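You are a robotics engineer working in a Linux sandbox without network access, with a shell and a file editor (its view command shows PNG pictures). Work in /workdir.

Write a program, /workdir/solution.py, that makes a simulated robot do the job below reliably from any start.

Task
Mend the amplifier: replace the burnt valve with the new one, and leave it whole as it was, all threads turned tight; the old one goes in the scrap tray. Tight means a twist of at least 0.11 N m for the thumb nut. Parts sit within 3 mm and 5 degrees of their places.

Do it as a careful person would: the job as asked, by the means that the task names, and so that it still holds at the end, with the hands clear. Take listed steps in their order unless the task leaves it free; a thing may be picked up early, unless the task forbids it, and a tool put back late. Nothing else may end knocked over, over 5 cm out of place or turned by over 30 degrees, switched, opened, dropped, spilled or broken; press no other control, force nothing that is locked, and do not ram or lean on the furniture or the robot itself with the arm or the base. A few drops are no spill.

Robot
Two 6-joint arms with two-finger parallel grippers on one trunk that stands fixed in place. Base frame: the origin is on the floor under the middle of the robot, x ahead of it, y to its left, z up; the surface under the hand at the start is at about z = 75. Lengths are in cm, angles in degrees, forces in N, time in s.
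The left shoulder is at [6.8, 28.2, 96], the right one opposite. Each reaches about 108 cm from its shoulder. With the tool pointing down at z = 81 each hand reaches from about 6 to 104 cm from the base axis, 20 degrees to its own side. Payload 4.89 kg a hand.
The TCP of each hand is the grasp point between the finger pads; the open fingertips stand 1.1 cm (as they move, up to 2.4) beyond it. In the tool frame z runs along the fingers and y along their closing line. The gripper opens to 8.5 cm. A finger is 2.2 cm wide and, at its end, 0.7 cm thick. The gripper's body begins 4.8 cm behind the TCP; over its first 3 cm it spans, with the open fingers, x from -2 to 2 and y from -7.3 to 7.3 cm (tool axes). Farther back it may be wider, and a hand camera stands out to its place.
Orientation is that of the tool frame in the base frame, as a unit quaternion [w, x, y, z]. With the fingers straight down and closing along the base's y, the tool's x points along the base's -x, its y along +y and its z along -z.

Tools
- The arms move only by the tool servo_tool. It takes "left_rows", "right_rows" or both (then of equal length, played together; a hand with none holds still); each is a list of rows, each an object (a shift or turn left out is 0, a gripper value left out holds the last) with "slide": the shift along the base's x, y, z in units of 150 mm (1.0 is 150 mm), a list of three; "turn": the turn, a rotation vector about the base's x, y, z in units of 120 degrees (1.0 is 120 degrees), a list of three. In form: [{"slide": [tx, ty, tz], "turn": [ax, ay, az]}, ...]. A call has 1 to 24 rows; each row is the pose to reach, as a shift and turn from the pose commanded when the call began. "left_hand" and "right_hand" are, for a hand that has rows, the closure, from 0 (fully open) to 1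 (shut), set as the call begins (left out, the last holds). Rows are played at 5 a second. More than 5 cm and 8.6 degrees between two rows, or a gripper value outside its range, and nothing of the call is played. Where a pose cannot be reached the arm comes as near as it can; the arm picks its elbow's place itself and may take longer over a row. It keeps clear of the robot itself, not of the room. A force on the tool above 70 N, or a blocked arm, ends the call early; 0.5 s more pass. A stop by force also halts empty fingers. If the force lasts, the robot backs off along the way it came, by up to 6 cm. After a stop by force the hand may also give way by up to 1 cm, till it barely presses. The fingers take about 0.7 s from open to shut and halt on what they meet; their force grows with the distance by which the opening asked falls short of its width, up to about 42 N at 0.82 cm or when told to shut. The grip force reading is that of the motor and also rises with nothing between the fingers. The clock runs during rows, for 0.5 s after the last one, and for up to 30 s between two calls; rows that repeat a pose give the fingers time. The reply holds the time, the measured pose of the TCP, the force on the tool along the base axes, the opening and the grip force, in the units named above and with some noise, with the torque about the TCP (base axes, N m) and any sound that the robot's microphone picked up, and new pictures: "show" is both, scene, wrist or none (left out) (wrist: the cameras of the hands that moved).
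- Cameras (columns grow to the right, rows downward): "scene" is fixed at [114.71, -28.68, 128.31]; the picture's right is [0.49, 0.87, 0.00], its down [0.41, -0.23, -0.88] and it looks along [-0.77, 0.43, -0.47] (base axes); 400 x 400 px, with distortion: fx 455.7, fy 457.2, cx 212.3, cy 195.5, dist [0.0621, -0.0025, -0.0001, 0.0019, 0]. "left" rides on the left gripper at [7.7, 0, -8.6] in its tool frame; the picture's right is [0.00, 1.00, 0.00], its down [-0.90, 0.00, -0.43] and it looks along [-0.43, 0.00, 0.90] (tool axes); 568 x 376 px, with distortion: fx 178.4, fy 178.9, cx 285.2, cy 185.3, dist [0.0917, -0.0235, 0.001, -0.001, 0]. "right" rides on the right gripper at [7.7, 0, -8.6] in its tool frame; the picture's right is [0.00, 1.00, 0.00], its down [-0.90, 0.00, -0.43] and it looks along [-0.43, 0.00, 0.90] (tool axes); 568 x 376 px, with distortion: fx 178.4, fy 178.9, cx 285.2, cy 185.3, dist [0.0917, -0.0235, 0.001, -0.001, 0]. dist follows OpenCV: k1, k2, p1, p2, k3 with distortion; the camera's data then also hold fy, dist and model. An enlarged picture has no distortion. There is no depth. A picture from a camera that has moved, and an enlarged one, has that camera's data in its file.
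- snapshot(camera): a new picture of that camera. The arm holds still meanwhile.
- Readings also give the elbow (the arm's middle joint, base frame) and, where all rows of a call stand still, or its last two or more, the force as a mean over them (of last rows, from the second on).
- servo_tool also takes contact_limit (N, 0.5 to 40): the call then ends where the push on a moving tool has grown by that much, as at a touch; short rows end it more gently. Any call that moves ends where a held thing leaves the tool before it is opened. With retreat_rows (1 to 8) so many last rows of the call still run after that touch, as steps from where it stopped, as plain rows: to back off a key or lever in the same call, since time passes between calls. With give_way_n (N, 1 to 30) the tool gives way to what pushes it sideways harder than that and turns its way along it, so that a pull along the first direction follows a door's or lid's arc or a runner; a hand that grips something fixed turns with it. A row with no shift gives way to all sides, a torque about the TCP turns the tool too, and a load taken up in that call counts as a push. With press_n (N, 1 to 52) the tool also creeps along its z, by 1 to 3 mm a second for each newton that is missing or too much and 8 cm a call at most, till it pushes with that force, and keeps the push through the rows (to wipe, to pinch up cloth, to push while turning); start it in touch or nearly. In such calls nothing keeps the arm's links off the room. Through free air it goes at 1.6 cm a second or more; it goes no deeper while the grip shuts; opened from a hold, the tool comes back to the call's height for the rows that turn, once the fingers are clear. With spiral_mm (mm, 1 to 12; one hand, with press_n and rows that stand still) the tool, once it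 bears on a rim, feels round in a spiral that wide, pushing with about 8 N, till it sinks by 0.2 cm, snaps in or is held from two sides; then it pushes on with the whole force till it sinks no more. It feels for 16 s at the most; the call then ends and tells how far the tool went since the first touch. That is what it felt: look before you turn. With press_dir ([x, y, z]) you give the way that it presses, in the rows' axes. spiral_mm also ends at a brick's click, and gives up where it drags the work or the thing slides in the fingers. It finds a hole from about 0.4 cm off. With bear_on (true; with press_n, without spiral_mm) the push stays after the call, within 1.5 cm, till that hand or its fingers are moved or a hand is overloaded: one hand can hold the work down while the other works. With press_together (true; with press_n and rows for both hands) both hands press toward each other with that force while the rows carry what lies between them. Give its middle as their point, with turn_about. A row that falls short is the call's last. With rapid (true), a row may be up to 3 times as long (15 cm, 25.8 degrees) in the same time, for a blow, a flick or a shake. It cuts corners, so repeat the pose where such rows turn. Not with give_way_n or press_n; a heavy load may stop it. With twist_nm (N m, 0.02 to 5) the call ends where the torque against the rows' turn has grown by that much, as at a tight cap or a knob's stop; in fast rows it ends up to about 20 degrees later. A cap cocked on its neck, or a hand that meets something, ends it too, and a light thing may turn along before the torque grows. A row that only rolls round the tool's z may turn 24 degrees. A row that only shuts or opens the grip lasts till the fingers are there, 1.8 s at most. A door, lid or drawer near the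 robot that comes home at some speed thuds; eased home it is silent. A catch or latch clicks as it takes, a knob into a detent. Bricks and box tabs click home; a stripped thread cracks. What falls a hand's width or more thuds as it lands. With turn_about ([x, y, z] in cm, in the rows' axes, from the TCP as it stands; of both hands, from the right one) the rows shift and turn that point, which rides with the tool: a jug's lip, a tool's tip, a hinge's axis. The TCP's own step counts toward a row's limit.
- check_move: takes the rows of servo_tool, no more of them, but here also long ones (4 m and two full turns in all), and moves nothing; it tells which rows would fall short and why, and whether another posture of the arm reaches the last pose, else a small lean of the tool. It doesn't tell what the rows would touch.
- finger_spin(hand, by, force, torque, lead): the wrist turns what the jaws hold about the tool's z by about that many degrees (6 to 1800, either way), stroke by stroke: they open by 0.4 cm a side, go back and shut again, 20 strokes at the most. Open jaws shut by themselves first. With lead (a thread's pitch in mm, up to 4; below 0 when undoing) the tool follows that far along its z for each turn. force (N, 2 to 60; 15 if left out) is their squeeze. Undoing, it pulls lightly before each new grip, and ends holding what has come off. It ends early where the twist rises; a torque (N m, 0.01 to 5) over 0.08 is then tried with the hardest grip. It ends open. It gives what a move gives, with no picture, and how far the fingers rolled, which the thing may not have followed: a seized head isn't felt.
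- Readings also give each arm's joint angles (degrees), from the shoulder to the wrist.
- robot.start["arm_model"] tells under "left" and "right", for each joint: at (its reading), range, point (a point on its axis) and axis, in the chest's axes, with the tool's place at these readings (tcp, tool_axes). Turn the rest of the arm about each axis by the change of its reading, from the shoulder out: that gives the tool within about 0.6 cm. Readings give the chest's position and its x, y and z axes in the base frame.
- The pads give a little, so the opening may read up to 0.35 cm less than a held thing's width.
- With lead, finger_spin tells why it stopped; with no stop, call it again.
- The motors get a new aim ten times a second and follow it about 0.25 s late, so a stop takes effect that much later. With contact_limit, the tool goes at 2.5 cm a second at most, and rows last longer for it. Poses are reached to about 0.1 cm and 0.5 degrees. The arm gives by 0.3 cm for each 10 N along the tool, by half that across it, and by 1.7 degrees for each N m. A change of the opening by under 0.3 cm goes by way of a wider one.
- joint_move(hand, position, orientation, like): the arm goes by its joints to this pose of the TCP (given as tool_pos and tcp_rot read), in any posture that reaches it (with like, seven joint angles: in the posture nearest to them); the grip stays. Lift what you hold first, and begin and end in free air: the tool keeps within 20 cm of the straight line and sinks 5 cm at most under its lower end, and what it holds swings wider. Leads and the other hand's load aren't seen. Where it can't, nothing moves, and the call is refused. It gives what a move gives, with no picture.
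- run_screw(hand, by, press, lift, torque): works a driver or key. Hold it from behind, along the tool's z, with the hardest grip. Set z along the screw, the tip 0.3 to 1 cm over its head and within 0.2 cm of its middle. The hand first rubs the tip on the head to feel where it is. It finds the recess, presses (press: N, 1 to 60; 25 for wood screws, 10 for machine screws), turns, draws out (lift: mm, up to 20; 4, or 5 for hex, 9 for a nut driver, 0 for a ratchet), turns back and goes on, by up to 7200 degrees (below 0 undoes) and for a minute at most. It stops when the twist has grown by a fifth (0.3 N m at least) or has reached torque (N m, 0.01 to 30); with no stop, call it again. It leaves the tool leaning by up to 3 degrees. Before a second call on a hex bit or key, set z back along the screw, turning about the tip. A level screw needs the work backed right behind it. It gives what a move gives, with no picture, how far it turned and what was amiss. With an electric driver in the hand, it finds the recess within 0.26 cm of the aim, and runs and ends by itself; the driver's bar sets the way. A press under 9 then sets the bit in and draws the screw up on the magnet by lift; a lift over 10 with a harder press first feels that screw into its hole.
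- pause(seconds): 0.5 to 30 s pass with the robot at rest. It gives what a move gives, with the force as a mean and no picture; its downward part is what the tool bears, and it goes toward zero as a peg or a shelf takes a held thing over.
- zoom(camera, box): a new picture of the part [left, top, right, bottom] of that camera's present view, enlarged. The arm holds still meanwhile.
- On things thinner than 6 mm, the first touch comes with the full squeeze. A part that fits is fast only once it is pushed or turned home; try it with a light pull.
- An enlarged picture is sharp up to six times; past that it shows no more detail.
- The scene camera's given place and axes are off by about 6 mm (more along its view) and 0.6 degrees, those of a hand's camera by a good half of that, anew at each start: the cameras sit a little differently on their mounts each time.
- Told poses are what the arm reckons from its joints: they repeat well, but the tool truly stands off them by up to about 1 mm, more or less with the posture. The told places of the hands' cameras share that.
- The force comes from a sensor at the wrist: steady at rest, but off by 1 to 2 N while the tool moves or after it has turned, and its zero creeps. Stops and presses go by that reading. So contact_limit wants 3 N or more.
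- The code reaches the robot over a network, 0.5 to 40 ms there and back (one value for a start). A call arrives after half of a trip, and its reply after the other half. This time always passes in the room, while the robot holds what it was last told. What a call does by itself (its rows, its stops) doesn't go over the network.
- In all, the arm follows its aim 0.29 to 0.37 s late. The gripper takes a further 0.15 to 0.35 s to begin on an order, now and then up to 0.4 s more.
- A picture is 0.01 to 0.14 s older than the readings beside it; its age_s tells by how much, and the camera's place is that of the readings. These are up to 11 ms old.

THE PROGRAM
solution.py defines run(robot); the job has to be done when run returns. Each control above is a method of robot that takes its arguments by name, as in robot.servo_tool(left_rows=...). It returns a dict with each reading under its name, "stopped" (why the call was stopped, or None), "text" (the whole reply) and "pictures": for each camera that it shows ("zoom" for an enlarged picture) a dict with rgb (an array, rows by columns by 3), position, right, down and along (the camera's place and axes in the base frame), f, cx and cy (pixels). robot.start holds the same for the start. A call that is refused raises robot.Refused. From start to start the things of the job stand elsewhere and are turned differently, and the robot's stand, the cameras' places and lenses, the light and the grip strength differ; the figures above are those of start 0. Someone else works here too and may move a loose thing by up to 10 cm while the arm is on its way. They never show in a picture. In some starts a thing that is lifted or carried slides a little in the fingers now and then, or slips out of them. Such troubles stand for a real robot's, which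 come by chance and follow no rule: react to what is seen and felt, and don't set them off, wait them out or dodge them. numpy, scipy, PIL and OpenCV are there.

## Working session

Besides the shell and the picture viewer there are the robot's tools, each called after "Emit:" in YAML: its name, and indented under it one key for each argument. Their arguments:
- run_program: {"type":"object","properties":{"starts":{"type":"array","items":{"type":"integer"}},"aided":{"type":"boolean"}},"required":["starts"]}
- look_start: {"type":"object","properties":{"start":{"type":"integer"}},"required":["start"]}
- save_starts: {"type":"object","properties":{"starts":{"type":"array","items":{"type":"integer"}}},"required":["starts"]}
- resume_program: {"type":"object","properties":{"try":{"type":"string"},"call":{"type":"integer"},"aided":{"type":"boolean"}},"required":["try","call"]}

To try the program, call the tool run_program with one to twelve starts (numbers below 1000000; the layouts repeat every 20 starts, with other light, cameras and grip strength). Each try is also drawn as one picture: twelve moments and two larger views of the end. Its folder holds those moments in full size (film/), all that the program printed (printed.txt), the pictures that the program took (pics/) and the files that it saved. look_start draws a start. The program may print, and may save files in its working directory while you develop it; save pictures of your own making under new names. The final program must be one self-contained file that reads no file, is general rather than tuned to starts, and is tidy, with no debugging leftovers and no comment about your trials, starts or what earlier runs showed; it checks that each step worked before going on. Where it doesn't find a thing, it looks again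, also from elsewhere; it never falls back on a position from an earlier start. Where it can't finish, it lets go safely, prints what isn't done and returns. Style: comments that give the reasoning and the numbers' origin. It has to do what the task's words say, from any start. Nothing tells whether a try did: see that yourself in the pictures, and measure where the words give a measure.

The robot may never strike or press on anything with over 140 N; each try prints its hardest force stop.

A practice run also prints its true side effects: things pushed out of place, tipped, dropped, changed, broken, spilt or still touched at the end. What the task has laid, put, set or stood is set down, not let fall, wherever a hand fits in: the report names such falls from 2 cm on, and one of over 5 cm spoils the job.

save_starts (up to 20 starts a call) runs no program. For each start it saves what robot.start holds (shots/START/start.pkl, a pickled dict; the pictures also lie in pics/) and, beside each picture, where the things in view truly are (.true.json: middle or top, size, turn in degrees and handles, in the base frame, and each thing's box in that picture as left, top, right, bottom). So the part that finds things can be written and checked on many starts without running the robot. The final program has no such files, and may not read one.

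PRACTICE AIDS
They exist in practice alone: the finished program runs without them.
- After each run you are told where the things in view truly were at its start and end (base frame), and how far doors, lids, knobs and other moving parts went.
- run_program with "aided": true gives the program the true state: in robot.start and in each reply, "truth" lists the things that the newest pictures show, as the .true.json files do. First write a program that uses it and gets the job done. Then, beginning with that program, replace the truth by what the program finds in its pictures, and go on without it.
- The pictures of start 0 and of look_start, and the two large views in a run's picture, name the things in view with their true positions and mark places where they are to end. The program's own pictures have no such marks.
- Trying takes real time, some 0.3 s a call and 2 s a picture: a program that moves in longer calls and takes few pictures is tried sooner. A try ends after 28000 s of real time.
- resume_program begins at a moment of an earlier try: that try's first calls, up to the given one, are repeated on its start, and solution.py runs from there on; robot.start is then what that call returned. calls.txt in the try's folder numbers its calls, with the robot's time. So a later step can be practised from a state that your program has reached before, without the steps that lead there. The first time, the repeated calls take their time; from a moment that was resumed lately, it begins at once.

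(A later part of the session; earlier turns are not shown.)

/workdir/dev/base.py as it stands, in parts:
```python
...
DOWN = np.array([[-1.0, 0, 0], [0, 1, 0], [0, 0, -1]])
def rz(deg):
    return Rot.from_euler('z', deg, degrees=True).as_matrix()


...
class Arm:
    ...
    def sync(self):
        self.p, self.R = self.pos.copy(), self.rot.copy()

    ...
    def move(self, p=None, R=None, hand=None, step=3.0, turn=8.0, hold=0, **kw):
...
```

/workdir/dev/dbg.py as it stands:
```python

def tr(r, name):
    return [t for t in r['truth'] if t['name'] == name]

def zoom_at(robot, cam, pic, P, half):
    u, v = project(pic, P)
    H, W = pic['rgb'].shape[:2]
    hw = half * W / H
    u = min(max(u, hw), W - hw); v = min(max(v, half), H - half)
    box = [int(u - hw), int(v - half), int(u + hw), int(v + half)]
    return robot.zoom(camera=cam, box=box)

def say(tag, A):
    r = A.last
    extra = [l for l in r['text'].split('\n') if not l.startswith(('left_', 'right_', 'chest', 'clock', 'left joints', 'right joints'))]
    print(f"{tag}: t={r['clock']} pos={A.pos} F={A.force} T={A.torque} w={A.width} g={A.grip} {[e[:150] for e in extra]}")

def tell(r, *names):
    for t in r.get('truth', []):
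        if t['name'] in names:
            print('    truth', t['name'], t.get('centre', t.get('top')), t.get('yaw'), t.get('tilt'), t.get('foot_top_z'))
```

Emit:
resume_program:
  try: "007_start0"
  call: 137
  aided: true

```text
start 0: the program ran to its end; ended at 548 s after 71 calls; force stops 0; side effects: none; picture: runs/008_start0/film.png
truly, at the start (base frame, cm): valve guard middle [61.0, 13.0, 87.2], turned -90.0 degrees; new valve middle [58.7, 28.5, 77.8], turned -166.0 degrees; power valve middle [61.0, 17.4, 83.1], turned -90.0 degrees; power valve middle [61.0, 8.6, 83.1], turned -90.0 degrees; screening can middle [61.0, 13.0, 82.7], turned -90.0 degrees; thumb nut middle [61.0, 21.5, 88.7], turned -90.0 degrees; thumb nut middle [61.0, 4.5, 88.7], turned -90.0 degrees; burnt valve middle [61.0, 13.0, 82.2], turned -90.0 degrees; scrap top [65.0, -7.0, 75.4], turned -90.0 degrees; valve holder middle [65.0, 30.0, 76.2], turned -90.0 degrees; scrap tray middle [65.0, -7.0, 76.4], turned -90.0 degrees; amplifier middle [64.0, 13.0, 81.9], turned -90.0 degrees; marker middle [75.8, 34.9, 75.7], turned -86.0 degrees; charger switch middle [80.7, 28.6, 78.0], turned to -12.0 degrees (shut -12.0, open 12.0); drive middle [81.8, 44.0, 80.8], turned -90.0 degrees; guitar pick middle [76.9, -6.9, 75.1], turned -90.0 degrees
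truly, at the end (base frame, cm): valve guard middle [49.8, 20.0, 75.6], turned -90.0 degrees; new valve middle [61.1, 13.1, 82.6], turned -167.0 degrees; power valve middle [61.0, 17.4, 83.1], turned -90.0 degrees; power valve middle [61.0, 8.6, 83.1], turned -90.0 degrees; screening can middle [61.0, 13.0, 82.7], turned -90.0 degrees; thumb nut middle [50.0, 42.0, 75.7], turned -89.0 degrees; thumb nut middle [49.9, -8.0, 75.7], turned 152.0 degrees; burnt valve middle [65.0, -7.1, 78.2], turned -90.0 degrees; scrap top [65.0, -7.0, 75.4], turned -90.0 degrees; amplifier middle [64.0, 13.0, 81.9], turned -90.0 degrees; valve holder middle [65.0, 30.0, 76.2], turned -90.0 degrees; battery middle [80.0, 15.0, 75.7], turned -104.0 degrees; tin lid middle [80.0, 1.0, 77.8], turned -90.0 degrees; scrap tray middle [65.0, -7.0, 76.4], turned -90.0 degrees; battery middle [81.0, 18.3, 75.7], turned -82.0 degrees; pick tin middle [80.0, 1.0, 76.5], turned -90.0 degrees
truly, parts that move: charger switch turns from -12 (shut) to 12 (open) degrees: -12 at the start, -12 to -12 on the way, -12 at the end; second spring contact slides from 0 (shut) to 4 (open) mm: -0 at the start, -0 to -0 on the way, -0 at the end; first spring contact slides from 0 (shut) to 4 (open) mm: -0 at the start, -0 to -0 on the way, -0 at the end; copy button slides from 0 (shut) to 2 (open) mm: -0 at the start, -0 to -0 on the way, -0 at the end
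on the row's line, as far along as t"]
    truth new valve [61.3, 13.0, 82.6] -166.0 7 [79.6, 85.5]
    truth screening can [61.3, 13.1, 83.5] -90.0 0 [80.0, 87.0]
    truth amplifier [64.0, 13.0, 81.9] -90.0 0 [75.0, 88.9]
try 0.2 0: t=527.7 pos=[61.22 13.02 87.  ] F=[ 0.3 -0.2  1.8] T=[0.03 0.01 0.01] w=3.03 g=33.4 ["stopped in row 13 (left hand): the force on the tool changed by as much as was asked; the commanded pose now lies on the row's line, as far along as t"]
    truth new valve [61.3, 13.0, 82.6] -166.0 6 [79.6, 85.5]
    truth screening can [61.2, 13.0, 83.5] -90.0 0 [80.0, 87.0]
    truth amplifier [64.0, 13.0, 81.9] -90.0 0 [75.0, 88.9]
try 0 0.2: t=532.0 pos=[61.1  13.19 86.99] F=[0.2 0.2 1.2] T=[-0.03  0.01  0.02] w=3.03 g=33.0 ["stopped in row 13 (left hand): the force on the tool changed by as much as was asked; the commanded pose now lies on the row's line, as far along as t"]
    truth new valve [61.2, 13.1, 82.6] -167.0 4 [79.7, 85.5]
    truth screening can [61.1, 13.2, 83.5] -90.0 0 [80.0, 87.0]
    truth amplifier [64.0, 13.0, 81.9] -90.0 0 [75.0, 88.9]
try 0.1 0: t=536.5 pos=[60.98 12.99 86.2 ] F=[-1.3  0.4 -0.1] T=[-0.07  0.06  0.01] w=3.03 g=33.0 ['heard: snap', "stopped in row 13 (left hand): the force on the tool changed by as much as was asked; the commanded pose now lies on the row's line, as far along as t"]
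    truth new valve [61.1, 13.1, 82.6] -167.0 3 [79.7, 85.5]
    truth screening can [61.0, 13.0, 82.7] -90.0 0 [79.2, 86.2]
    truth amplifier [64.0, 13.0, 81.9] -90.0 0 [75.0, 88.9]
push: t=537.5 pos=[60.97 12.99 86.2 ] F=[-0.6  0.6  1. ] T=[-0.08  0.05  0.02] w=3.03 g=32.6 []
push: t=538.6 pos=[60.97 12.99 86.2 ] F=[-0.3  0.5  3.5] T=[-0.05  0.09  0.03] w=3.03 g=32.7 []
push: t=539.6 pos=[60.97 12.99 86.2 ] F=[-1.1  0.7  5.8] T=[-0.04  0.07  0.02] w=3.03 g=32.7 []
push: t=540.6 pos=[60.97 12.99 86.2 ] F=[-1.5  0.9  8.2] T=[-0.03  0.11  0.02] w=3.03 g=32.8 []
push: t=541.7 pos=[60.97 12.99 86.2 ] F=[-2.4  1.2 10.4] T=[-0.03  0.1   0.  ] w=3.03 g=32.5 []
push: t=542.7 pos=[60.97 12.99 86.2 ] F=[-2.9  1.5 12.6] T=[-0.02  0.13  0.  ] w=3.03 g=32.8 []
push: t=543.7 pos=[60.97 12.99 86.2 ] F=[-3.1  1.7 14.9] T=[-0.02  0.22  0.01] w=3.03 g=32.7 []
push: t=544.8 pos=[60.98 12.99 86.19] F=[-3.6  2.  17.2] T=[-0.03  0.22  0.  ] w=3.03 g=32.8 []
    truth new valve [61.1, 13.1, 82.6] -167.0 3 [79.7, 85.5]
    truth screening can [61.0, 13.0, 82.7] -90.0 0 [79.2, 86.2]
    truth amplifier [64.0, 13.0, 81.9] -90.0 0 [75.0, 88.9]
```

```bash
cd /workdir; d=$(ls -d runs/* | tail -1); tail -1 $d/calls.txt; cat $d/printed.txt
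```

```text
208 548.1 s servo_tool
down: t=465.4 pos=[65.03 -7.05 80.76] F=[-0.3  0.3  1.1] T=[-0.05  0.    0.  ] w=2.07 g=17.3 ["stopped in row 1 (left hand): the force on the tool changed by as much as was asked; the commanded pose now lies on the row's line, as far along as th"]
    truth burnt valve [65.0, -7.1, 78.2] -90.0 0 [75.4, 81.1]
shut: t=475.4 pos=[58.69 28.5  80.29] F=[ 0.1  0.4 -0.3] T=[-0.07  0.03 -0.01] w=2.04 g=24.3 []
    truth new valve [58.7, 28.4, 94.6] -166.0 0 [91.7, 97.4]
try 0.4 0: t=482.1 pos=[61.4  13.04 85.29] F=[ 0.1 -0.2  0.8] T=[ 0.    0.04 -0.02] w=2.04 g=25.1 ["stopped in row 5 (left hand): the force on the tool changed by as much as was asked; the commanded pose now lies on the row's line, as far along as th"]
    truth new valve [61.4, 12.9, 82.8] -166.0 0 [80.0, 85.7]
    truth amplifier [64.0, 13.0, 81.9] -90.0 0 [75.0, 88.9]
try 0.3 0: t=484.6 pos=[61.29 13.   85.29] F=[0.2 0.4 0.6] T=[-0.08  0.03  0.01] w=2.04 g=24.7 ["stopped in row 5 (left hand): the force on the tool changed by as much as was asked; the commanded pose now lies on the row's line, as far along as th"]
    truth new valve [61.3, 12.9, 82.8] -166.0 0 [80.0, 85.7]
    truth amplifier [64.0, 13.0, 81.9] -90.0 0 [75.0, 88.9]
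try 0.2 0: t=487.1 pos=[61.26 13.02 85.3 ] F=[-0.1  0.3  1.1] T=[-0.07  0.    0.02] w=2.04 g=24.6 ["stopped in row 5 (left hand): the force on the tool changed by as much as was asked; the commanded pose now lies on the row's line, as far along as th"]
    truth new valve [61.3, 12.9, 82.8] -166.0 0 [80.0, 85.7]
    truth amplifier [64.0, 13.0, 81.9] -90.0 0 [75.0, 88.9]
try 0 0.2: t=489.7 pos=[60.98 13.12 85.13] F=[ 0.3 -0.2 -1.2] T=[-0.05  0.01  0.02] w=2.04 g=24.5 ["stopped in row 6 (left hand): the force on the tool changed by as much as was asked; the commanded pose now lies on the row's line, as far along as th"]
    truth new valve [61.0, 13.0, 82.7] -166.0 0 [79.8, 85.5]
    truth amplifier [64.0, 13.0, 81.9] -90.0 0 [75.0, 88.9]
try 0.1 0: t=492.1 pos=[61.04 13.1  85.32] F=[-2.3  1.6  0.4] T=[ 0.03  0.09 -0.01] w=2.04 g=24.6 ["stopped in row 5 (left hand): the force on the tool changed by as much as was asked; the commanded pose now lies on the row's line, as far along as th"]
    truth new valve [61.0, 13.0, 82.9] -166.0 0 [80.0, 85.8]
    truth amplifier [64.0, 13.0, 81.9] -90.0 0 [75.0, 88.9]
push: t=493.2 pos=[61.05 13.09 85.33] F=[-3.2  2.2  3.1] T=[ 0.06  0.13 -0.01] w=2.04 g=24.5 []
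push: t=494.2 pos=[61.03 13.09 85.25] F=[-3.6  2.4  3.2] T=[ 0.04  0.14 -0.01] w=2.04 g=24.5 []
push: t=495.2 pos=[61.03 13.1  85.21] F=[-3.9  2.3  3.8] T=[0.09 0.16 0.01] w=2.04 g=24.6 []
push: t=496.3 pos=[61.03 13.1  85.21] F=[-4.1  2.2  5.5] T=[0.11 0.18 0.  ] w=2.04 g=25.0 []
push: t=497.3 pos=[61.03 13.1  85.16] F=[-4.5  2.3  6.7] T=[0.12 0.16 0.  ] w=2.04 g=24.7 []
push: t=498.3 pos=[61.03 13.08 85.12] F=[-4.7  2.5  7.5] T=[ 0.09  0.17 -0.02] w=2.04 g=24.4 []
push: t=499.4 pos=[61.05 13.09 85.05] F=[-4.8  2.5  8.1] T=[ 0.12  0.19 -0.01] w=2.04 g=24.3 []
push: t=500.4 pos=[61.05 13.09 85.01] F=[-5.1  2.4  9.8] T=[ 0.16  0.21 -0.01] w=2.04 g=24.5 []
    truth new valve [61.0, 13.0, 82.6] -166.0 1 [79.7, 85.4]
    truth amplifier [64.0, 13.0, 81.9] -90.0 0 [75.0, 88.9]
shut: t=510.4 pos=[60.03 43.94 82.03] F=[-0.2  0.2  0.7] T=[-0.03 -0.04  0.  ] w=3.03 g=32.8 []
    truth screening can [60.0, 43.9, 94.5] -90.0 1 [91.0, 98.0]
try 0.4 0: t=519.3 pos=[61.4  12.93 87.03] F=[ 0.1 -0.2  0.1] T=[0.01 0.04 0.01] w=3.03 g=32.7 ["stopped in row 13 (left hand): the force on the tool changed by as much as was asked; the commanded pose now lies on the row's line, as far along as t"]
    truth new valve [61.4, 13.0, 82.5] -166.0 8 [79.5, 85.5]
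    truth screening can [61.4, 13.0, 83.5] -90.0 0 [80.0, 87.0]
    truth amplifier [64.0, 13.0, 81.9] -90.0 0 [75.0, 88.9]
try 0.3 0: t=523.5 pos=[61.3  13.03 87.  ] F=[-0.3  0.1  1.5] T=[-0.13  0.09  0.  ] w=3.03 g=32.4 ["stopped in row 13 (left hand): the force on the tool changed by as much as was asked; the commanded pose now lies on the row's line, as far along as t"]
    truth new valve [61.3, 13.0, 82.6] -166.0 7 [79.6, 85.5]
    truth screening can [61.3, 13.1, 83.5] -90.0 0 [80.0, 87.0]
    truth amplifier [64.0, 13.0, 81.9] -90.0 0 [75.0, 88.9]
try 0.2 0: t=527.7 pos=[61.22 13.02 87.  ] F=[ 0.3 -0.2  1.8] T=[0.03 0.01 0.01] w=3.03 g=33.4 ["stopped in row 13 (left hand): the force on the tool changed by as much as was asked; the commanded pose now lies on the row's line, as far along as t"]
    truth new valve [61.3, 13.0, 82.6] -166.0 6 [79.6, 85.5]
    truth screening can [61.2, 13.0, 83.5] -90.0 0 [80.0, 87.0]
    truth amplifier [64.0, 13.0, 81.9] -90.0 0 [75.0, 88.9]
try 0 0.2: t=532.0 pos=[61.1  13.19 86.99] F=[0.2 0.2 1.2] T=[-0.03  0.01  0.02] w=3.03 g=33.0 ["stopped in row 13 (left hand): the force on the tool changed by as much as was asked; the commanded pose now lies on the row's line, as far along as t"]
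    truth new valve [61.2, 13.1, 82.6] -167.0 4 [79.7, 85.5]
    truth screening can [61.1, 13.2, 83.5] -90.0 0 [80.0, 87.0]
    truth amplifier [64.0, 13.0, 81.9] -90.0 0 [75.0, 88.9]
try 0.1 0: t=536.5 pos=[60.98 12.99 86.2 ] F=[-1.3  0.4 -0.1] T=[-0.07  0.06  0.01] w=3.03 g=33.0 ['heard: snap', "stopped in row 13 (left hand): the force on the tool changed by as much as was asked; the commanded pose now lies on the row's line, as far along as t"]
    truth new valve [61.1, 13.1, 82.6] -167.0 3 [79.7, 85.5]
    truth screening can [61.0, 13.0, 82.7] -90.0 0 [79.2, 86.2]
    truth amplifier [64.0, 13.0, 81.9] -90.0 0 [75.0, 88.9]
push: t=537.5 pos=[60.97 12.99 86.2 ] F=[-0.6  0.6  1. ] T=[-0.08  0.05  0.02] w=3.03 g=32.6 []
push: t=538.6 pos=[60.97 12.99 86.2 ] F=[-0.3  0.5  3.5] T=[-0.05  0.09  0.03] w=3.03 g=32.7 []
push: t=539.6 pos=[60.97 12.99 86.2 ] F=[-1.1  0.7  5.8] T=[-0.04  0.07  0.02] w=3.03 g=32.7 []
push: t=540.6 pos=[60.97 12.99 86.2 ] F=[-1.5  0.9  8.2] T=[-0.03  0.11  0.02] w=3.03 g=32.8 []
push: t=541.7 pos=[60.97 12.99 86.2 ] F=[-2.4  1.2 10.4] T=[-0.03  0.1   0.  ] w=3.03 g=32.5 []
push: t=542.7 pos=[60.97 12.99 86.2 ] F=[-2.9  1.5 12.6] T=[-0.02  0.13  0.  ] w=3.03 g=32.8 []
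push: t=543.7 pos=[60.97 12.99 86.2 ] F=[-3.1  1.7 14.9] T=[-0.02  0.22  0.01] w=3.03 g=32.7 []
push: t=544.8 pos=[60.98 12.99 86.19] F=[-3.6  2.  17.2] T=[-0.03  0.22  0.  ] w=3.03 g=32.8 []
    truth new valve [61.1, 13.1, 82.6] -167.0 3 [79.7, 85.5]
    truth screening can [61.0, 13.0, 82.7] -90.0 0 [79.2, 86.2]
    truth amplifier [64.0, 13.0, 81.9] -90.0 0 [75.0, 88.9]
```

```bash
cd /workdir; awk '$2>474 && $2<503' runs/008_start0/calls.txt; cat > dev/ex1.py <<'E'
def run(robot):
    L, R = Arm(robot, 'left'), Arm(robot, 'right')
    sc = robot.snapshot(camera='scene')['pictures']['scene']
    def cl(w): return 1 - w / 8.5
    Q = rz(-90) @ DOWN
    say('start', L)
    L.move([61, 13.05, 86.0], Q, hold=2); say('above', L)
    r = robot.snapshot(camera='scene'); tell(r, 'new valve', 'amplifier')
    L.move([61, 13.05, 85.3], Q, step=0.2, hold=1); say('in', L)
    for k in range(16):
        r = L.move(L.p - [0, 0, 0.1], hold=1); say('push', L)
        if L.force[2] > 25: break
    r = robot.snapshot(camera='scene'); tell(r, 'new valve', 'amplifier')
    zoom_at(robot, 'scene', sc, [61, 13, 82], 33)
E
cat dev/base.py dev/dbg.py dev/ex1.py > solution.py
```

```text
147 475.4 s servo_tool
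148 477.2 s servo_tool
149 477.2 s zoom
150 479.1 s servo_tool
151 480.5 s servo_tool
152 482.1 s servo_tool
153 482.1 s snapshot
154 483.0 s servo_tool
155 484.6 s servo_tool
156 484.6 s snapshot
157 485.4 s servo_tool
158 487.1 s servo_tool
159 487.1 s snapshot
160 487.9 s servo_tool
161 489.7 s servo_tool
162 489.7 s snapshot
163 490.5 s servo_tool
164 492.1 s servo_tool
165 492.1 s snapshot
166 493.2 s servo_tool
167 494.2 s servo_tool
168 495.2 s servo_tool
169 496.3 s servo_tool
170 497.3 s servo_tool
171 498.3 s servo_tool
172 499.4 s servo_tool
173 500.4 s servo_tool
174 500.4 s snapshot
175 502.1 s servo_tool
```

Emit:
resume_program:
  try: "008_start0"
  call: 150
  aided: true

```text
start 0: the program ran to its end; ended at 499 s after 22 calls; force stops 0; side effects: va valve is still touched; picture: runs/009_start0/film.png
truly, at the start (base frame, cm): valve guard middle [61.0, 13.0, 87.2], turned -90.0 degrees; new valve middle [58.7, 28.5, 77.8], turned -166.0 degrees; power valve middle [61.0, 17.4, 83.1], turned -90.0 degrees; power valve middle [61.0, 8.6, 83.1], turned -90.0 degrees; screening can middle [61.0, 13.0, 82.7], turned -90.0 degrees; thumb nut middle [61.0, 21.5, 88.7], turned -90.0 degrees; thumb nut middle [61.0, 4.5, 88.7], turned -90.0 degrees; burnt valve middle [61.0, 13.0, 82.2], turned -90.0 degrees; scrap top [65.0, -7.0, 75.4], turned -90.0 degrees; valve holder middle [65.0, 30.0, 76.2], turned -90.0 degrees; scrap tray middle [65.0, -7.0, 76.4], turned -90.0 degrees; amplifier middle [64.0, 13.0, 81.9], turned -90.0 degrees; marker middle [75.8, 34.9, 75.7], turned -86.0 degrees; charger switch middle [80.7, 28.6, 78.0], turned to -12.0 degrees (shut -12.0, open 12.0); drive middle [81.8, 44.0, 80.8], turned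 -90.0 degrees; guitar pick middle [76.9, -6.9, 75.1], turned -90.0 degrees
truly, at the end (base frame, cm): valve guard middle [49.8, 20.0, 75.6], turned -90.0 degrees; new valve middle [61.0, 13.0, 82.1], turned -167.0 degrees; power valve middle [61.0, 17.4, 83.1], turned -90.0 degrees; power valve middle [61.0, 8.6, 83.1], turned -90.0 degrees; screening can middle [59.9, 43.9, 78.5], turned -90.0 degrees; thumb nut middle [50.0, 42.0, 75.7], turned -89.0 degrees; thumb nut middle [49.9, -8.0, 75.7], turned 152.0 degrees; burnt valve middle [65.0, -7.1, 78.2], turned -90.0 degrees; scrap top [65.0, -7.0, 75.4], turned -90.0 degrees; amplifier middle [64.0, 13.0, 81.9], turned -90.0 degrees; valve holder middle [65.0, 30.0, 76.2], turned -90.0 degrees; battery middle [80.0, 15.0, 75.7], turned -104.0 degrees; scrap tray middle [65.0, -7.0, 76.4], turned -90.0 degrees; battery middle [81.0, 18.3, 75.7], turned -82.0 degrees; tin lid middle [80.0, 1.0, 77.8], turned -90.0 degrees; pick tin middle [80.0, 1.0, 76.5], turned -90.0 degrees
truly, parts that move: charger switch turns from -12 (shut) to 12 (open) degrees: -12 at the start, -12 to -12 on the way, -12 at the end; second spring contact slides from 0 (shut) to 4 (open) mm: -0 at the start, -0 to -0 on the way, -0 at the end
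start: t=479.1 pos=[61.05 12.99 96.99] F=[ 0.2  0.6 -0.3] T=[-0.09  0.04 -0.02] w=2.04 g=24.5 []
above: t=480.9 pos=[60.95 13.1  86.01] F=[ 0.2  0.1 -0.1] T=[0.   0.06 0.01] w=2.04 g=24.4 []
    truth new valve [61.0, 13.0, 83.6] -167.0 0 [80.7, 86.4]
    truth amplifier [64.0, 13.0, 81.9] -90.0 0 [75.0, 88.9]
in: t=482.6 pos=[61.   13.09 85.32] F=[ 0.4 -0.2  1.2] T=[-0.02 -0.01 -0.01] w=2.04 g=24.4 []
push: t=483.6 pos=[61.   13.09 85.27] F=[0.  0.1 1.8] T=[-0.02 -0.03  0.  ] w=2.04 g=24.7 []
push: t=484.6 pos=[60.99 13.09 85.18] F=[-0.2  0.5  3.4] T=[-0.03  0.02  0.  ] w=2.04 g=24.4 []
push: t=485.7 pos=[60.99 13.09 85.16] F=[-0.2  0.7  4.5] T=[-0.04  0.07  0.01] w=2.04 g=25.1 []
push: t=486.7 pos=[61.01 13.08 85.11] F=[-1.   0.9  6.9] T=[-0.04  0.05  0.01] w=2.04 g=24.3 []
push: t=487.7 pos=[61.01 13.08 85.09] F=[-1.2  0.9  7.2] T=[-0.04  0.05  0.  ] w=2.04 g=24.3 []
push: t=488.8 pos=[61.01 13.09 85.02] F=[-1.1  1.   7.8] T=[-0.02  0.12  0.01] w=2.04 g=24.9 []
push: t=489.8 pos=[61.01 13.09 84.99] F=[-1.7  1.1  9. ] T=[-0.02  0.09  0.01] w=2.04 g=24.1 []
push: t=490.8 pos=[61.02 13.09 84.96] F=[-1.9  1.1 10.8] T=[0.02 0.14 0.01] w=2.04 g=24.7 []
push: t=491.9 pos=[61.02 13.08 84.94] F=[-2.1  1.3 11.4] T=[0.01 0.17 0.01] w=2.04 g=24.9 []
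push: t=492.9 pos=[61.01 13.09 84.7 ] F=[-2.2  1.4  8.9] T=[-0.03  0.09 -0.01] w=2.04 g=24.7 ['heard: snap']
push: t=493.9 pos=[61.01 13.08 84.61] F=[-2.6  1.8 10.2] T=[-0.06  0.08 -0.01] w=2.04 g=25.1 []
push: t=494.9 pos=[61.01 13.08 84.61] F=[-3.   1.7 12.3] T=[-0.04  0.13 -0.01] w=2.04 g=24.2 []
push: t=496.0 pos=[61.01 13.08 84.61] F=[-3.7  1.9 14.5] T=[-0.03  0.12 -0.01] w=2.04 g=25.1 []
push: t=497.0 pos=[61.01 13.08 84.61] F=[-4.   2.1 17. ] T=[-0.02  0.18 -0.02] w=2.04 g=25.0 []
push: t=498.0 pos=[61.01 13.08 84.61] F=[-4.6  2.5 19.2] T=[-0.03  0.19 -0.01] w=2.04 g=24.6 []
push: t=499.1 pos=[61.01 13.08 84.61] F=[-5.1  3.  21.4] T=[-0.06  0.2  -0.04] w=2.04 g=24.4 []
    truth new valve [61.0, 13.0, 82.1] -167.0 1 [79.3, 85.0]
    truth amplifier [64.0, 13.0, 81.9] -90.0 0 [75.0, 88.9]
```

```bash
cd /workdir; tail -1 runs/009_start0/calls.txt; cat > dev/ex1.py <<'E'
def run(robot):
    L, R = Arm(robot, 'left'), Arm(robot, 'right')
    sc = robot.snapshot(camera='scene')['pictures']['scene']
    def cl(w): return 1 - w / 8.5
    Q = rz(-90) @ DOWN
    L.move([61, 13.08, 84.62])
    L.move(hand=cl(4)); L.move([61, 13, 98], Q)
    L.move([59.93, 43.96, 98], hand=cl(5)); L.move([59.93, 43.96, 82]); L.move(hand=cl(2.3)); say('shut', L)
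    r = L.move([59.93, 43.96, 98], show='wrist'); tell(r, 'screening can')
    L.move([61, 13, 98]); L.move([61, 13, 92.5])
    L.move([61, 13, 87.5], contact_limit=4, step=0.5); say('can', L)
    for k in range(10):
        r = L.move(L.p - [0, 0, 0.2], hold=1); say('push', L)
        if L.force[2] > 12: break
    r = robot.snapshot(camera='scene'); tell(r, 'new valve', 'screening can', 'amplifier')
    L.move(hand=cl(5)); L.move([61, 13, 98])
    L.move([49.8, 20, 95], hand=cl(6.5)); L.move([49.8, 20, 77.5]); L.move(hand=1.0); say('shut', L)
    r = L.move([49.8, 20, 93], show='wrist'); tell(r, 'valve guard')
    L.move([61, 13, 93])
    for dx, dy in [(0.3, 0), (0.2, 0), (0.15, 0), (0, 0.15), (0, 0)]:
        L.move([61 + dx, 13 + dy, 90.5])
        L.move([61 + dx, 13 + dy, 88], contact_limit=4, step=0.3); say(f'try {dx} {dy}', L)
        r = robot.snapshot(camera='scene'); tell(r, 'valve guard', 'amplifier')
        if L.pos[2] < 89.0: break
    L.move(hand=cl(6.5)); L.move([61, 13, 96])
    L.move([50, 42, 96], DOWN, hand=cl(4)); L.move([50, 42, 77.75]); L.move(hand=1.0); say('shut', L)
    r = L.move([50, 42, 94], show='wrist'); tell(r, 'thumb nut', 'valve guard')
    L.move([61, 21.5, 94])
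    for dx, dy in [(0.3, 0), (0.2, 0), (0.15, 0), (0, 0.15), (0, 0.1), (0, 0)]:
        L.move([61 + dx, 21.5 + dy, 92.2])
        L.move([61 + dx, 21.5 + dy, 90], contact_limit=4, step=0.2); say(f'try {dx} {dy}', L)
        r = robot.snapshot(camera='scene'); tell(r, 'thumb nut')
E
cat dev/base.py dev/dbg.py dev/ex1.py > solution.py
```

```text
172 499.1 s zoom
```

Emit:
resume_program:
  try: "009_start0"
  call: 172
  aided: true

```text
start 0: the program ran to its end; ended at 583 s after 69 calls; force stops 0; side effects: va nut0 is still touched; picture: runs/010_start0/film.png
truly, at the start (base frame, cm): valve guard middle [61.0, 13.0, 87.2], turned -90.0 degrees; new valve middle [58.7, 28.5, 77.8], turned -166.0 degrees; power valve middle [61.0, 17.4, 83.1], turned -90.0 degrees; power valve middle [61.0, 8.6, 83.1], turned -90.0 degrees; screening can middle [61.0, 13.0, 82.7], turned -90.0 degrees; thumb nut middle [61.0, 21.5, 88.7], turned -90.0 degrees; thumb nut middle [61.0, 4.5, 88.7], turned -90.0 degrees; burnt valve middle [61.0, 13.0, 82.2], turned -90.0 degrees; scrap top [65.0, -7.0, 75.4], turned -90.0 degrees; valve holder middle [65.0, 30.0, 76.2], turned -90.0 degrees; scrap tray middle [65.0, -7.0, 76.4], turned -90.0 degrees; amplifier middle [64.0, 13.0, 81.9], turned -90.0 degrees; marker middle [75.8, 34.9, 75.7], turned -86.0 degrees; charger switch middle [80.7, 28.6, 78.0], turned to -12.0 degrees (shut -12.0, open 12.0); drive middle [81.8, 44.0, 80.8], turned -90.0 degrees; guitar pick middle [76.9, -6.9, 75.1], turned -90.0 degrees
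truly, at the end (base frame, cm): valve guard middle [61.0, 13.0, 87.2], turned -90.0 degrees; new valve middle [61.0, 13.0, 82.2], turned -167.0 degrees; power valve middle [61.0, 17.4, 83.1], turned -90.0 degrees; power valve middle [61.0, 8.6, 83.1], turned -90.0 degrees; screening can middle [61.0, 13.0, 82.7], turned -90.0 degrees; thumb nut middle [61.0, 21.5, 89.2], turned -89.0 degrees; thumb nut middle [49.9, -8.0, 75.7], turned 152.0 degrees; burnt valve middle [65.0, -7.1, 78.2], turned -90.0 degrees; scrap top [65.0, -7.0, 75.4], turned -90.0 degrees; amplifier middle [64.0, 13.0, 81.9], turned -90.0 degrees; valve holder middle [65.0, 30.0, 76.2], turned -90.0 degrees; charger switch middle [80.7, 28.6, 78.0], turned to -12.0 degrees (shut -12.0, open 12.0); marker middle [75.8, 34.9, 75.7], turned -86.0 degrees; battery middle [80.0, 15.0, 75.7], turned -104.0 degrees; battery middle [81.0, 18.3, 75.7], turned -82.0 degrees; second spring contact middle [83.5, 24.0, 77.6], slid to -0.0 (shut 0.0, open 0.4)
truly, parts that move: charger switch turns from -12 (shut) to 12 (open) degrees: -12 at the start, -12 to -12 on the way, -12 at the end; copy button slides from 0 (shut) to 2 (open) mm: -0 at the start, -0 to -0 on the way, -0 at the end; second spring contact slides from 0 (shut) to 4 (open) mm: -0 at the start, -0 to -0 on the way, -0 at the end
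=563.2 pos=[49.94 42.01 77.76] F=[ 1.1  1.6 -0.1] T=[-0.33  0.17 -0.01] w=2.21 g=42.0 []
    truth valve guard [61.0, 13.0, 87.2] -90.0 0 [86.5, 88.0]
    truth thumb nut [50.0, 42.1, 92.0] -89.0 0 [91.3, 92.8]
    truth thumb nut [49.9, -8.0, 75.7] 152.0 0 [75.0, 76.5]
try 0.3 0: t=569.8 pos=[61.27 21.52 91.66] F=[0.  0.4 0.3] T=[-0.07  0.02 -0.01] w=2.21 g=42.0 ["stopped in row 6 (left hand): the force on the tool changed by as much as was asked; the commanded pose now lies on the row's line, as far along as th"]
    truth thumb nut [61.3, 21.6, 89.6] -89.0 0 [88.9, 90.4]
    truth thumb nut [49.9, -8.0, 75.7] 152.0 0 [75.0, 76.5]
try 0.2 0: t=572.3 pos=[61.15 21.49 91.67] F=[0.1 0.4 0.5] T=[-0.04 -0.01  0.01] w=2.21 g=42.0 ["stopped in row 6 (left hand): the force on the tool changed by as much as was asked; the commanded pose now lies on the row's line, as far along as th"]
    truth thumb nut [61.2, 21.5, 89.7] -89.0 0 [88.9, 90.4]
    truth thumb nut [49.9, -8.0, 75.7] 152.0 0 [75.0, 76.5]
try 0.15 0: t=574.8 pos=[61.17 21.46 91.66] F=[ 0.7 -0.1  1.2] T=[0.   0.06 0.  ] w=2.21 g=41.6 ["stopped in row 6 (left hand): the force on the tool changed by as much as was asked; the commanded pose now lies on the row's line, as far along as th"]
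    truth thumb nut [61.2, 21.5, 89.6] -89.0 0 [88.9, 90.4]
    truth thumb nut [49.9, -8.0, 75.7] 152.0 0 [75.0, 76.5]
try 0 0.15: t=577.4 pos=[60.99 21.7  91.65] F=[-0.3  0.3  0.8] T=[-0.05 -0.05  0.01] w=2.21 g=41.0 ["stopped in row 6 (left hand): the force on the tool changed by as much as was asked; the commanded pose now lies on the row's line, as far along as th"]
    truth thumb nut [61.0, 21.7, 89.6] -89.0 0 [88.9, 90.4]
    truth thumb nut [49.9, -8.0, 75.7] 152.0 0 [75.0, 76.5]
try 0 0.1: t=580.0 pos=[61.   21.53 91.55] F=[-0.2 -0.1 -0.2] T=[ 0.   -0.04  0.  ] w=2.21 g=41.5 ["stopped in row 6 (left hand): the force on the tool changed by as much as was asked; the commanded pose now lies on the row's line, as far along as th"]
    truth thumb nut [61.0, 21.6, 89.6] -89.0 0 [88.8, 90.3]
    truth thumb nut [49.9, -8.0, 75.7] 152.0 0 [75.0, 76.5]
try 0 0: t=582.8 pos=[60.97 21.48 91.26] F=[-0.8 -0.3  0.9] T=[ 0.   -0.01  0.  ] w=2.21 g=42.1 ["stopped in row 7 (left hand): the force on the tool changed by as much as was asked; the commanded pose now lies on the row's line, as far along as th"]
    truth thumb nut [61.0, 21.5, 89.2] -89.0 0 [88.5, 90.0]
    truth thumb nut [49.9, -8.0, 75.7] 152.0 0 [75.0, 76.5]
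```

```bash
cd /workdir; d=$(ls -d runs/* | tail -1); tail -1 $d/calls.txt; cut -c1-150 $d/printed.txt | head -40
```

```text
241 582.8 s snapshot
shut: t=510.6 pos=[59.87 43.97 81.08] F=[ 0.1  0.1 -0.1] T=[-0.02  0.04  0.01] w=3.03 g=29.0 []
    truth screening can [59.8, 43.9, 94.5] -90.0 0 [91.0, 98.0]
can: t=518.9 pos=[60.94 13.01 86.6 ] F=[ 0.1 -0.2  0. ] T=[0.03 0.04 0.  ] w=3.03 g=28.9 []
push: t=520.0 pos=[60.95 13.03 86.38] F=[ 0.  -0.4 -0.2] T=[ 0.06  0.01 -0.01] w=3.03 g=29.2 []
push: t=521.0 pos=[60.93 13.02 86.17] F=[-0.3 -0.2 -0.7] T=[ 0.02 -0.02 -0.01] w=3.03 g=28.9 []
push: t=522.0 pos=[60.95 13.02 85.98] F=[ 0.3  0.2 -0.2] T=[-0.04  0.04  0.  ] w=3.03 g=28.6 []
push: t=523.0 pos=[60.91 13.03 85.78] F=[ 0.1  0.  -0.3] T=[-0.01  0.02  0.01] w=3.03 g=28.8 []
push: t=524.1 pos=[60.94 13.01 85.57] F=[ 0.2 -0.3 -0.1] T=[ 0.03 -0.01  0.  ] w=3.03 g=28.4 []
push: t=525.1 pos=[60.94 13.02 85.41] F=[ 0.2 -0.2  0.4] T=[ 0.02  0.   -0.01] w=3.03 g=28.6 []
push: t=526.1 pos=[60.97 13.04 85.31] F=[1.5 0.7 3. ] T=[0.04 0.07 0.  ] w=3.03 g=28.4 ['heard: snap']
push: t=527.2 pos=[60.98 13.04 85.31] F=[-0.6  0.7  7.3] T=[ 0.05  0.09 -0.02] w=3.03 g=28.8 []
push: t=528.2 pos=[60.98 13.03 85.31] F=[-0.4  3.2 11.8] T=[ 0.07  0.16 -0.03] w=3.03 g=28.3 []
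push: t=529.2 pos=[60.98 13.04 85.3 ] F=[-2.6  1.7 16.3] T=[ 0.06  0.16 -0.01] w=3.03 g=28.8 []
    truth new valve [61.0, 13.0, 82.2] -167.0 0 [79.3, 85.0]
    truth screening can [61.0, 13.0, 82.7] -90.0 0 [79.2, 86.2]
    truth amplifier [64.0, 13.0, 81.9] -90.0 0 [75.0, 88.9]
shut: t=538.0 pos=[49.83 19.99 77.18] F=[-1.9  3.3 17.7] T=[-0.06 -0.27  0.09] w=4.45 g=41.4 []
    truth valve guard [49.8, 20.0, 90.6] -90.0 2 [89.8, 91.4]
try 0.3 0: t=543.3 pos=[61.16 12.98 89.87] F=[-0.6 -0.4 -1.8] T=[ 0.03  0.   -0.06] w=4.39 g=41.2 ["stopped in row 2 (left hand): the force on the too
    truth valve guard [61.2, 12.9, 88.4] -91.0 3 [87.2, 89.6]
    truth amplifier [64.0, 13.0, 81.9] -90.0 0 [75.0, 88.9]
try 0.2 0: t=545.3 pos=[61.31 13.   90.34] F=[ 0.   0.  -0.8] T=[-0.01 -0.01  0.02] w=4.39 g=41.4 ["stopped in row 3 (left hand): the force on the too
    truth valve guard [61.3, 13.0, 88.8] -90.0 2 [87.7, 90.0]
    truth amplifier [64.0, 13.0, 81.9] -90.0 0 [75.0, 88.9]
try 0.15 0: t=547.9 pos=[61.13 13.03 89.53] F=[-0.2  0.  -1.3] T=[ 0.   -0.02  0.01] w=4.39 g=40.9 ["stopped in row 6 (left hand): the force on the to
    truth valve guard [61.1, 13.0, 88.1] -90.0 3 [86.7, 89.4]
    truth amplifier [64.0, 13.0, 81.9] -90.0 0 [75.0, 88.9]
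try 0 0.15: t=550.7 pos=[60.97 13.1  89.17] F=[ 0.2 -0.1 -1. ] T=[ 0.03  0.03 -0.01] w=4.39 g=41.2 ["stopped in row 7 (left hand): the force on the to
    truth valve guard [61.0, 13.1, 87.7] -90.0 2 [86.5, 88.9]
    truth amplifier [64.0, 13.0, 81.9] -90.0 0 [75.0, 88.9]
try 0 0: t=553.7 pos=[61.06 13.03 89.05] F=[ 0.1  0.1 -0.6] T=[-0.01  0.01  0.01] w=4.39 g=40.9 ["stopped in row 8 (left hand): the force on the tool 
    truth valve guard [61.0, 13.0, 87.6] -90.0 1 [86.6, 88.5]
    truth amplifier [64.0, 13.0, 81.9] -90.0 0 [75.0, 88.9]
shut: t=563.2 pos=[49.94 42.01 77.76] F=[ 1.1  1.6 -0.1] T=[-0.33  0.17 -0.01] w=2.21 g=42.0 []
    truth valve guard [61.0, 13.0, 87.2] -90.0 0 [86.5, 88.0]
    truth thumb nut [50.0, 42.1, 92.0] -89.0 0 [91.3, 92.8]
    truth thumb nut [49.9, -8.0, 75.7] 152.0 0 [75.0, 76.5]
try 0.3 0: t=569.8 pos=[61.27 21.52 91.66] F=[0.  0.4 0.3] T=[-0.07  0.02 -0.01] w=2.21 g=42.0 ["stopped in row 6 (left hand): the force on the tool c
    truth thumb nut [61.3, 21.6, 89.6] -89.0 0 [88.9, 90.4]
    truth thumb nut [49.9, -8.0, 75.7] 152.0 0 [75.0, 76.5]
```

```bash
cd /workdir; cat > dev/ex1.py <<'E'
def run(robot):
    L, R = Arm(robot, 'left'), Arm(robot, 'right')
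    sc = robot.snapshot(camera='scene')['pictures']['scene']
    def cl(w): return 1 - w / 8.5
    A = L
    def roll(deg, dz=0.0, per=23.9, **kw):
        n = math.ceil(abs(deg) / per)
        rows = [{'slide': [0, 0, dz * (i + 1) / n / 15], 'turn': [0, 0, deg * (i + 1) / n / 120]} for i in range(n)]
        r = A.rows(rows, **kw)
        if r['stopped']:
            A.sync()
        else:
            A.p = A.p + [0, 0, dz]; A.R = rz(deg) @ A.R
        return r
    print(A.last['text'])
    roll(150); say('back', A)
    A.move(A.p - [0, 0, 0.1]); say('press', A)
    for k in range(7):
        roll(-300, -0.067, twist_nm=0.1); say('turned', A)
        r = robot.snapshot(camera='scene'); tell(r, 'thumb nut')
        A.move(hand=cl(3.3))
        roll(300); say('back', A)
        A.move(hand=1.0); say('shut', A)
    for k in range(40):
        roll(-10 if abs(A.torque[2]) < 0.04 else -3, -0.002); say('step', A)
        if abs(A.torque[2]) > 0.25: break
    r = robot.snapshot(camera='scene'); tell(r, 'thumb nut', 'amplifier')
E
cat dev/base.py dev/dbg.py dev/ex1.py > solution.py
```

```text
(no output)
```

Emit:
resume_program:
  try: "010_start0"
  call: 241
  aided: true

```text
start 0: the program ran to its end; ended at 672 s after 59 calls; force stops 0; side effects: va nut0 is still touched; picture: runs/011_start0/film.png
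truly, at the start (base frame, cm): valve guard middle [61.0, 13.0, 87.2], turned -90.0 degrees; new valve middle [58.7, 28.5, 77.8], turned -166.0 degrees; power valve middle [61.0, 17.4, 83.1], turned -90.0 degrees; power valve middle [61.0, 8.6, 83.1], turned -90.0 degrees; screening can middle [61.0, 13.0, 82.7], turned -90.0 degrees; thumb nut middle [61.0, 21.5, 88.7], turned -90.0 degrees; thumb nut middle [61.0, 4.5, 88.7], turned -90.0 degrees; burnt valve middle [61.0, 13.0, 82.2], turned -90.0 degrees; scrap top [65.0, -7.0, 75.4], turned -90.0 degrees; valve holder middle [65.0, 30.0, 76.2], turned -90.0 degrees; scrap tray middle [65.0, -7.0, 76.4], turned -90.0 degrees; amplifier middle [64.0, 13.0, 81.9], turned -90.0 degrees; marker middle [75.8, 34.9, 75.7], turned -86.0 degrees; charger switch middle [80.7, 28.6, 78.0], turned to -12.0 degrees (shut -12.0, open 12.0); drive middle [81.8, 44.0, 80.8], turned -90.0 degrees; guitar pick middle [76.9, -6.9, 75.1], turned -90.0 degrees
truly, at the end (base frame, cm): valve guard middle [61.0, 13.0, 87.2], turned -90.0 degrees; new valve middle [61.0, 13.0, 82.2], turned -167.0 degrees; power valve middle [61.0, 17.4, 83.1], turned -90.0 degrees; power valve middle [61.0, 8.6, 83.1], turned -90.0 degrees; screening can middle [61.0, 13.0, 82.7], turned -90.0 degrees; thumb nut middle [61.0, 21.5, 88.7], turned -114.0 degrees; thumb nut middle [49.9, -8.0, 75.7], turned 152.0 degrees; burnt valve middle [65.0, -7.1, 78.2], turned -90.0 degrees; scrap top [65.0, -7.0, 75.4], turned -90.0 degrees; amplifier middle [64.0, 13.0, 81.9], turned -90.0 degrees; valve holder middle [65.0, 30.0, 76.2], turned -90.0 degrees; charger switch middle [80.7, 28.6, 78.0], turned to -12.0 degrees (shut -12.0, open 12.0);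 marker middle [75.8, 34.9, 75.7], turned -86.0 degrees; battery middle [80.0, 15.0, 75.7], turned -104.0 degrees; battery middle [81.0, 18.3, 75.7], turned -82.0 degrees; second spring contact middle [83.5, 24.0, 77.6], slid to -0.0 (shut 0.0, open 0.4)
truly, parts that move: charger switch turns from -12 (shut) to 12 (open) degrees: -12 at the start, -12 to -12 on the way, -12 at the end; second spring contact slides from 0 (shut) to 4 (open) mm: -0 at the start, -0 to -0 on the way, -0 at the end
] w=3.26 g=0.0 []
shut: t=644.3 pos=[61.   21.51 90.77] F=[-1.5 -2.8  0.3] T=[-0.08  0.03 -0.01] w=2.18 g=41.5 []
turned: t=649.1 pos=[61.01 21.51 90.7 ] F=[-4.3 -7.   1.6] T=[ 0.87 -0.47  0.03] w=2.18 g=42.8 []
    truth thumb nut [49.9, -8.0, 75.7] 152.0 0 [75.0, 76.5]
back: t=653.6 pos=[61.08 21.63 90.62] F=[ 0.  -0.3  0.4] T=[0.03 0.   0.01] w=3.26 g=0.0 []
shut: t=655.0 pos=[61.01 21.48 90.64] F=[-1.7 -2.7  0.1] T=[ 0.01 -0.06  0.04] w=2.18 g=41.2 []
step: t=655.9 pos=[61.01 21.47 90.64] F=[-1.7 -2.8 -0.3] T=[ 0.05 -0.07  0.  ] w=2.18 g=41.8 []
step: t=656.7 pos=[61.01 21.47 90.63] F=[-1.7 -2.8  0.1] T=[ 0.05 -0.06  0.03] w=2.18 g=42.1 []
step: t=657.5 pos=[61.01 21.47 90.63] F=[-1.9 -2.9  0.5] T=[ 0.04 -0.06  0.02] w=2.18 g=41.2 []
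step: t=658.4 pos=[61.01 21.47 90.63] F=[-1.7 -3.1  0.2] T=[ 0.11 -0.08  0.03] w=2.18 g=42.4 []
step: t=659.2 pos=[61.   21.47 90.63] F=[-2.  -3.1  0.3] T=[ 0.1  -0.08  0.03] w=2.18 g=41.7 []
step: t=660.2 pos=[61.   21.47 90.63] F=[-2.2 -3.   0.3] T=[ 0.1  -0.1   0.04] w=2.18 g=42.2 []
step: t=661.0 pos=[61.   21.47 90.62] F=[-1.7 -3.1  0.4] T=[ 0.09 -0.05  0.05] w=2.18 g=41.9 []
step: t=661.9 pos=[61.   21.48 90.63] F=[-2.  -3.4  0.4] T=[ 0.08 -0.09  0.05] w=2.18 g=41.8 []
step: t=662.7 pos=[61.   21.48 90.63] F=[-2.3 -3.7  0.6] T=[ 0.14 -0.14  0.07] w=2.18 g=41.3 []
step: t=663.5 pos=[61.01 21.53 90.63] F=[-2.  -2.8  0.6] T=[ 0.09 -0.06  0.03] w=2.18 g=41.8 []
step: t=664.4 pos=[60.99 21.57 90.62] F=[-0.7 -1.   0.3] T=[ 0.17 -0.12  0.1 ] w=2.18 g=41.7 []
step: t=665.2 pos=[60.99 21.57 90.61] F=[-0.7 -1.3  0.4] T=[ 0.2  -0.13  0.09] w=2.18 g=42.0 []
step: t=666.0 pos=[61.   21.57 90.61] F=[-0.5 -1.3  0.6] T=[ 0.21 -0.11  0.1 ] w=2.11 g=41.8 []
step: t=666.9 pos=[61.   21.57 90.61] F=[-0.9 -1.2  0.7] T=[ 0.24 -0.16  0.11] w=2.11 g=42.0 []
step: t=667.7 pos=[61.   21.57 90.61] F=[ 0.  -0.8  0.3] T=[ 0.15 -0.07  0.15] w=2.11 g=41.5 []
step: t=668.5 pos=[61.01 21.57 90.61] F=[-0.7 -0.9  0.6] T=[ 0.17 -0.14  0.19] w=2.11 g=42.0 []
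step: t=669.4 pos=[61.02 21.57 90.61] F=[-1.2 -1.   1. ] T=[ 0.29 -0.19  0.19] w=2.11 g=41.5 []
step: t=670.2 pos=[61.02 21.57 90.61] F=[-0.8 -1.7  0.4] T=[ 0.23 -0.14  0.22] w=2.11 g=42.2 []
step: t=671.0 pos=[61.03 21.57 90.61] F=[-1.4 -1.3  1.3] T=[ 0.19 -0.2   0.25] w=2.11 g=41.6 []
step: t=671.8 pos=[61.03 21.57 90.61] F=[-0.8 -1.4  0.6] T=[ 0.16 -0.21  0.3 ] w=2.11 g=42.1 []
    truth thumb nut [49.9, -8.0, 75.7] 152.0 0 [75.0, 76.5]
    truth amplifier [64.0, 13.0, 81.9] -90.0 0 [75.0, 88.9]
```

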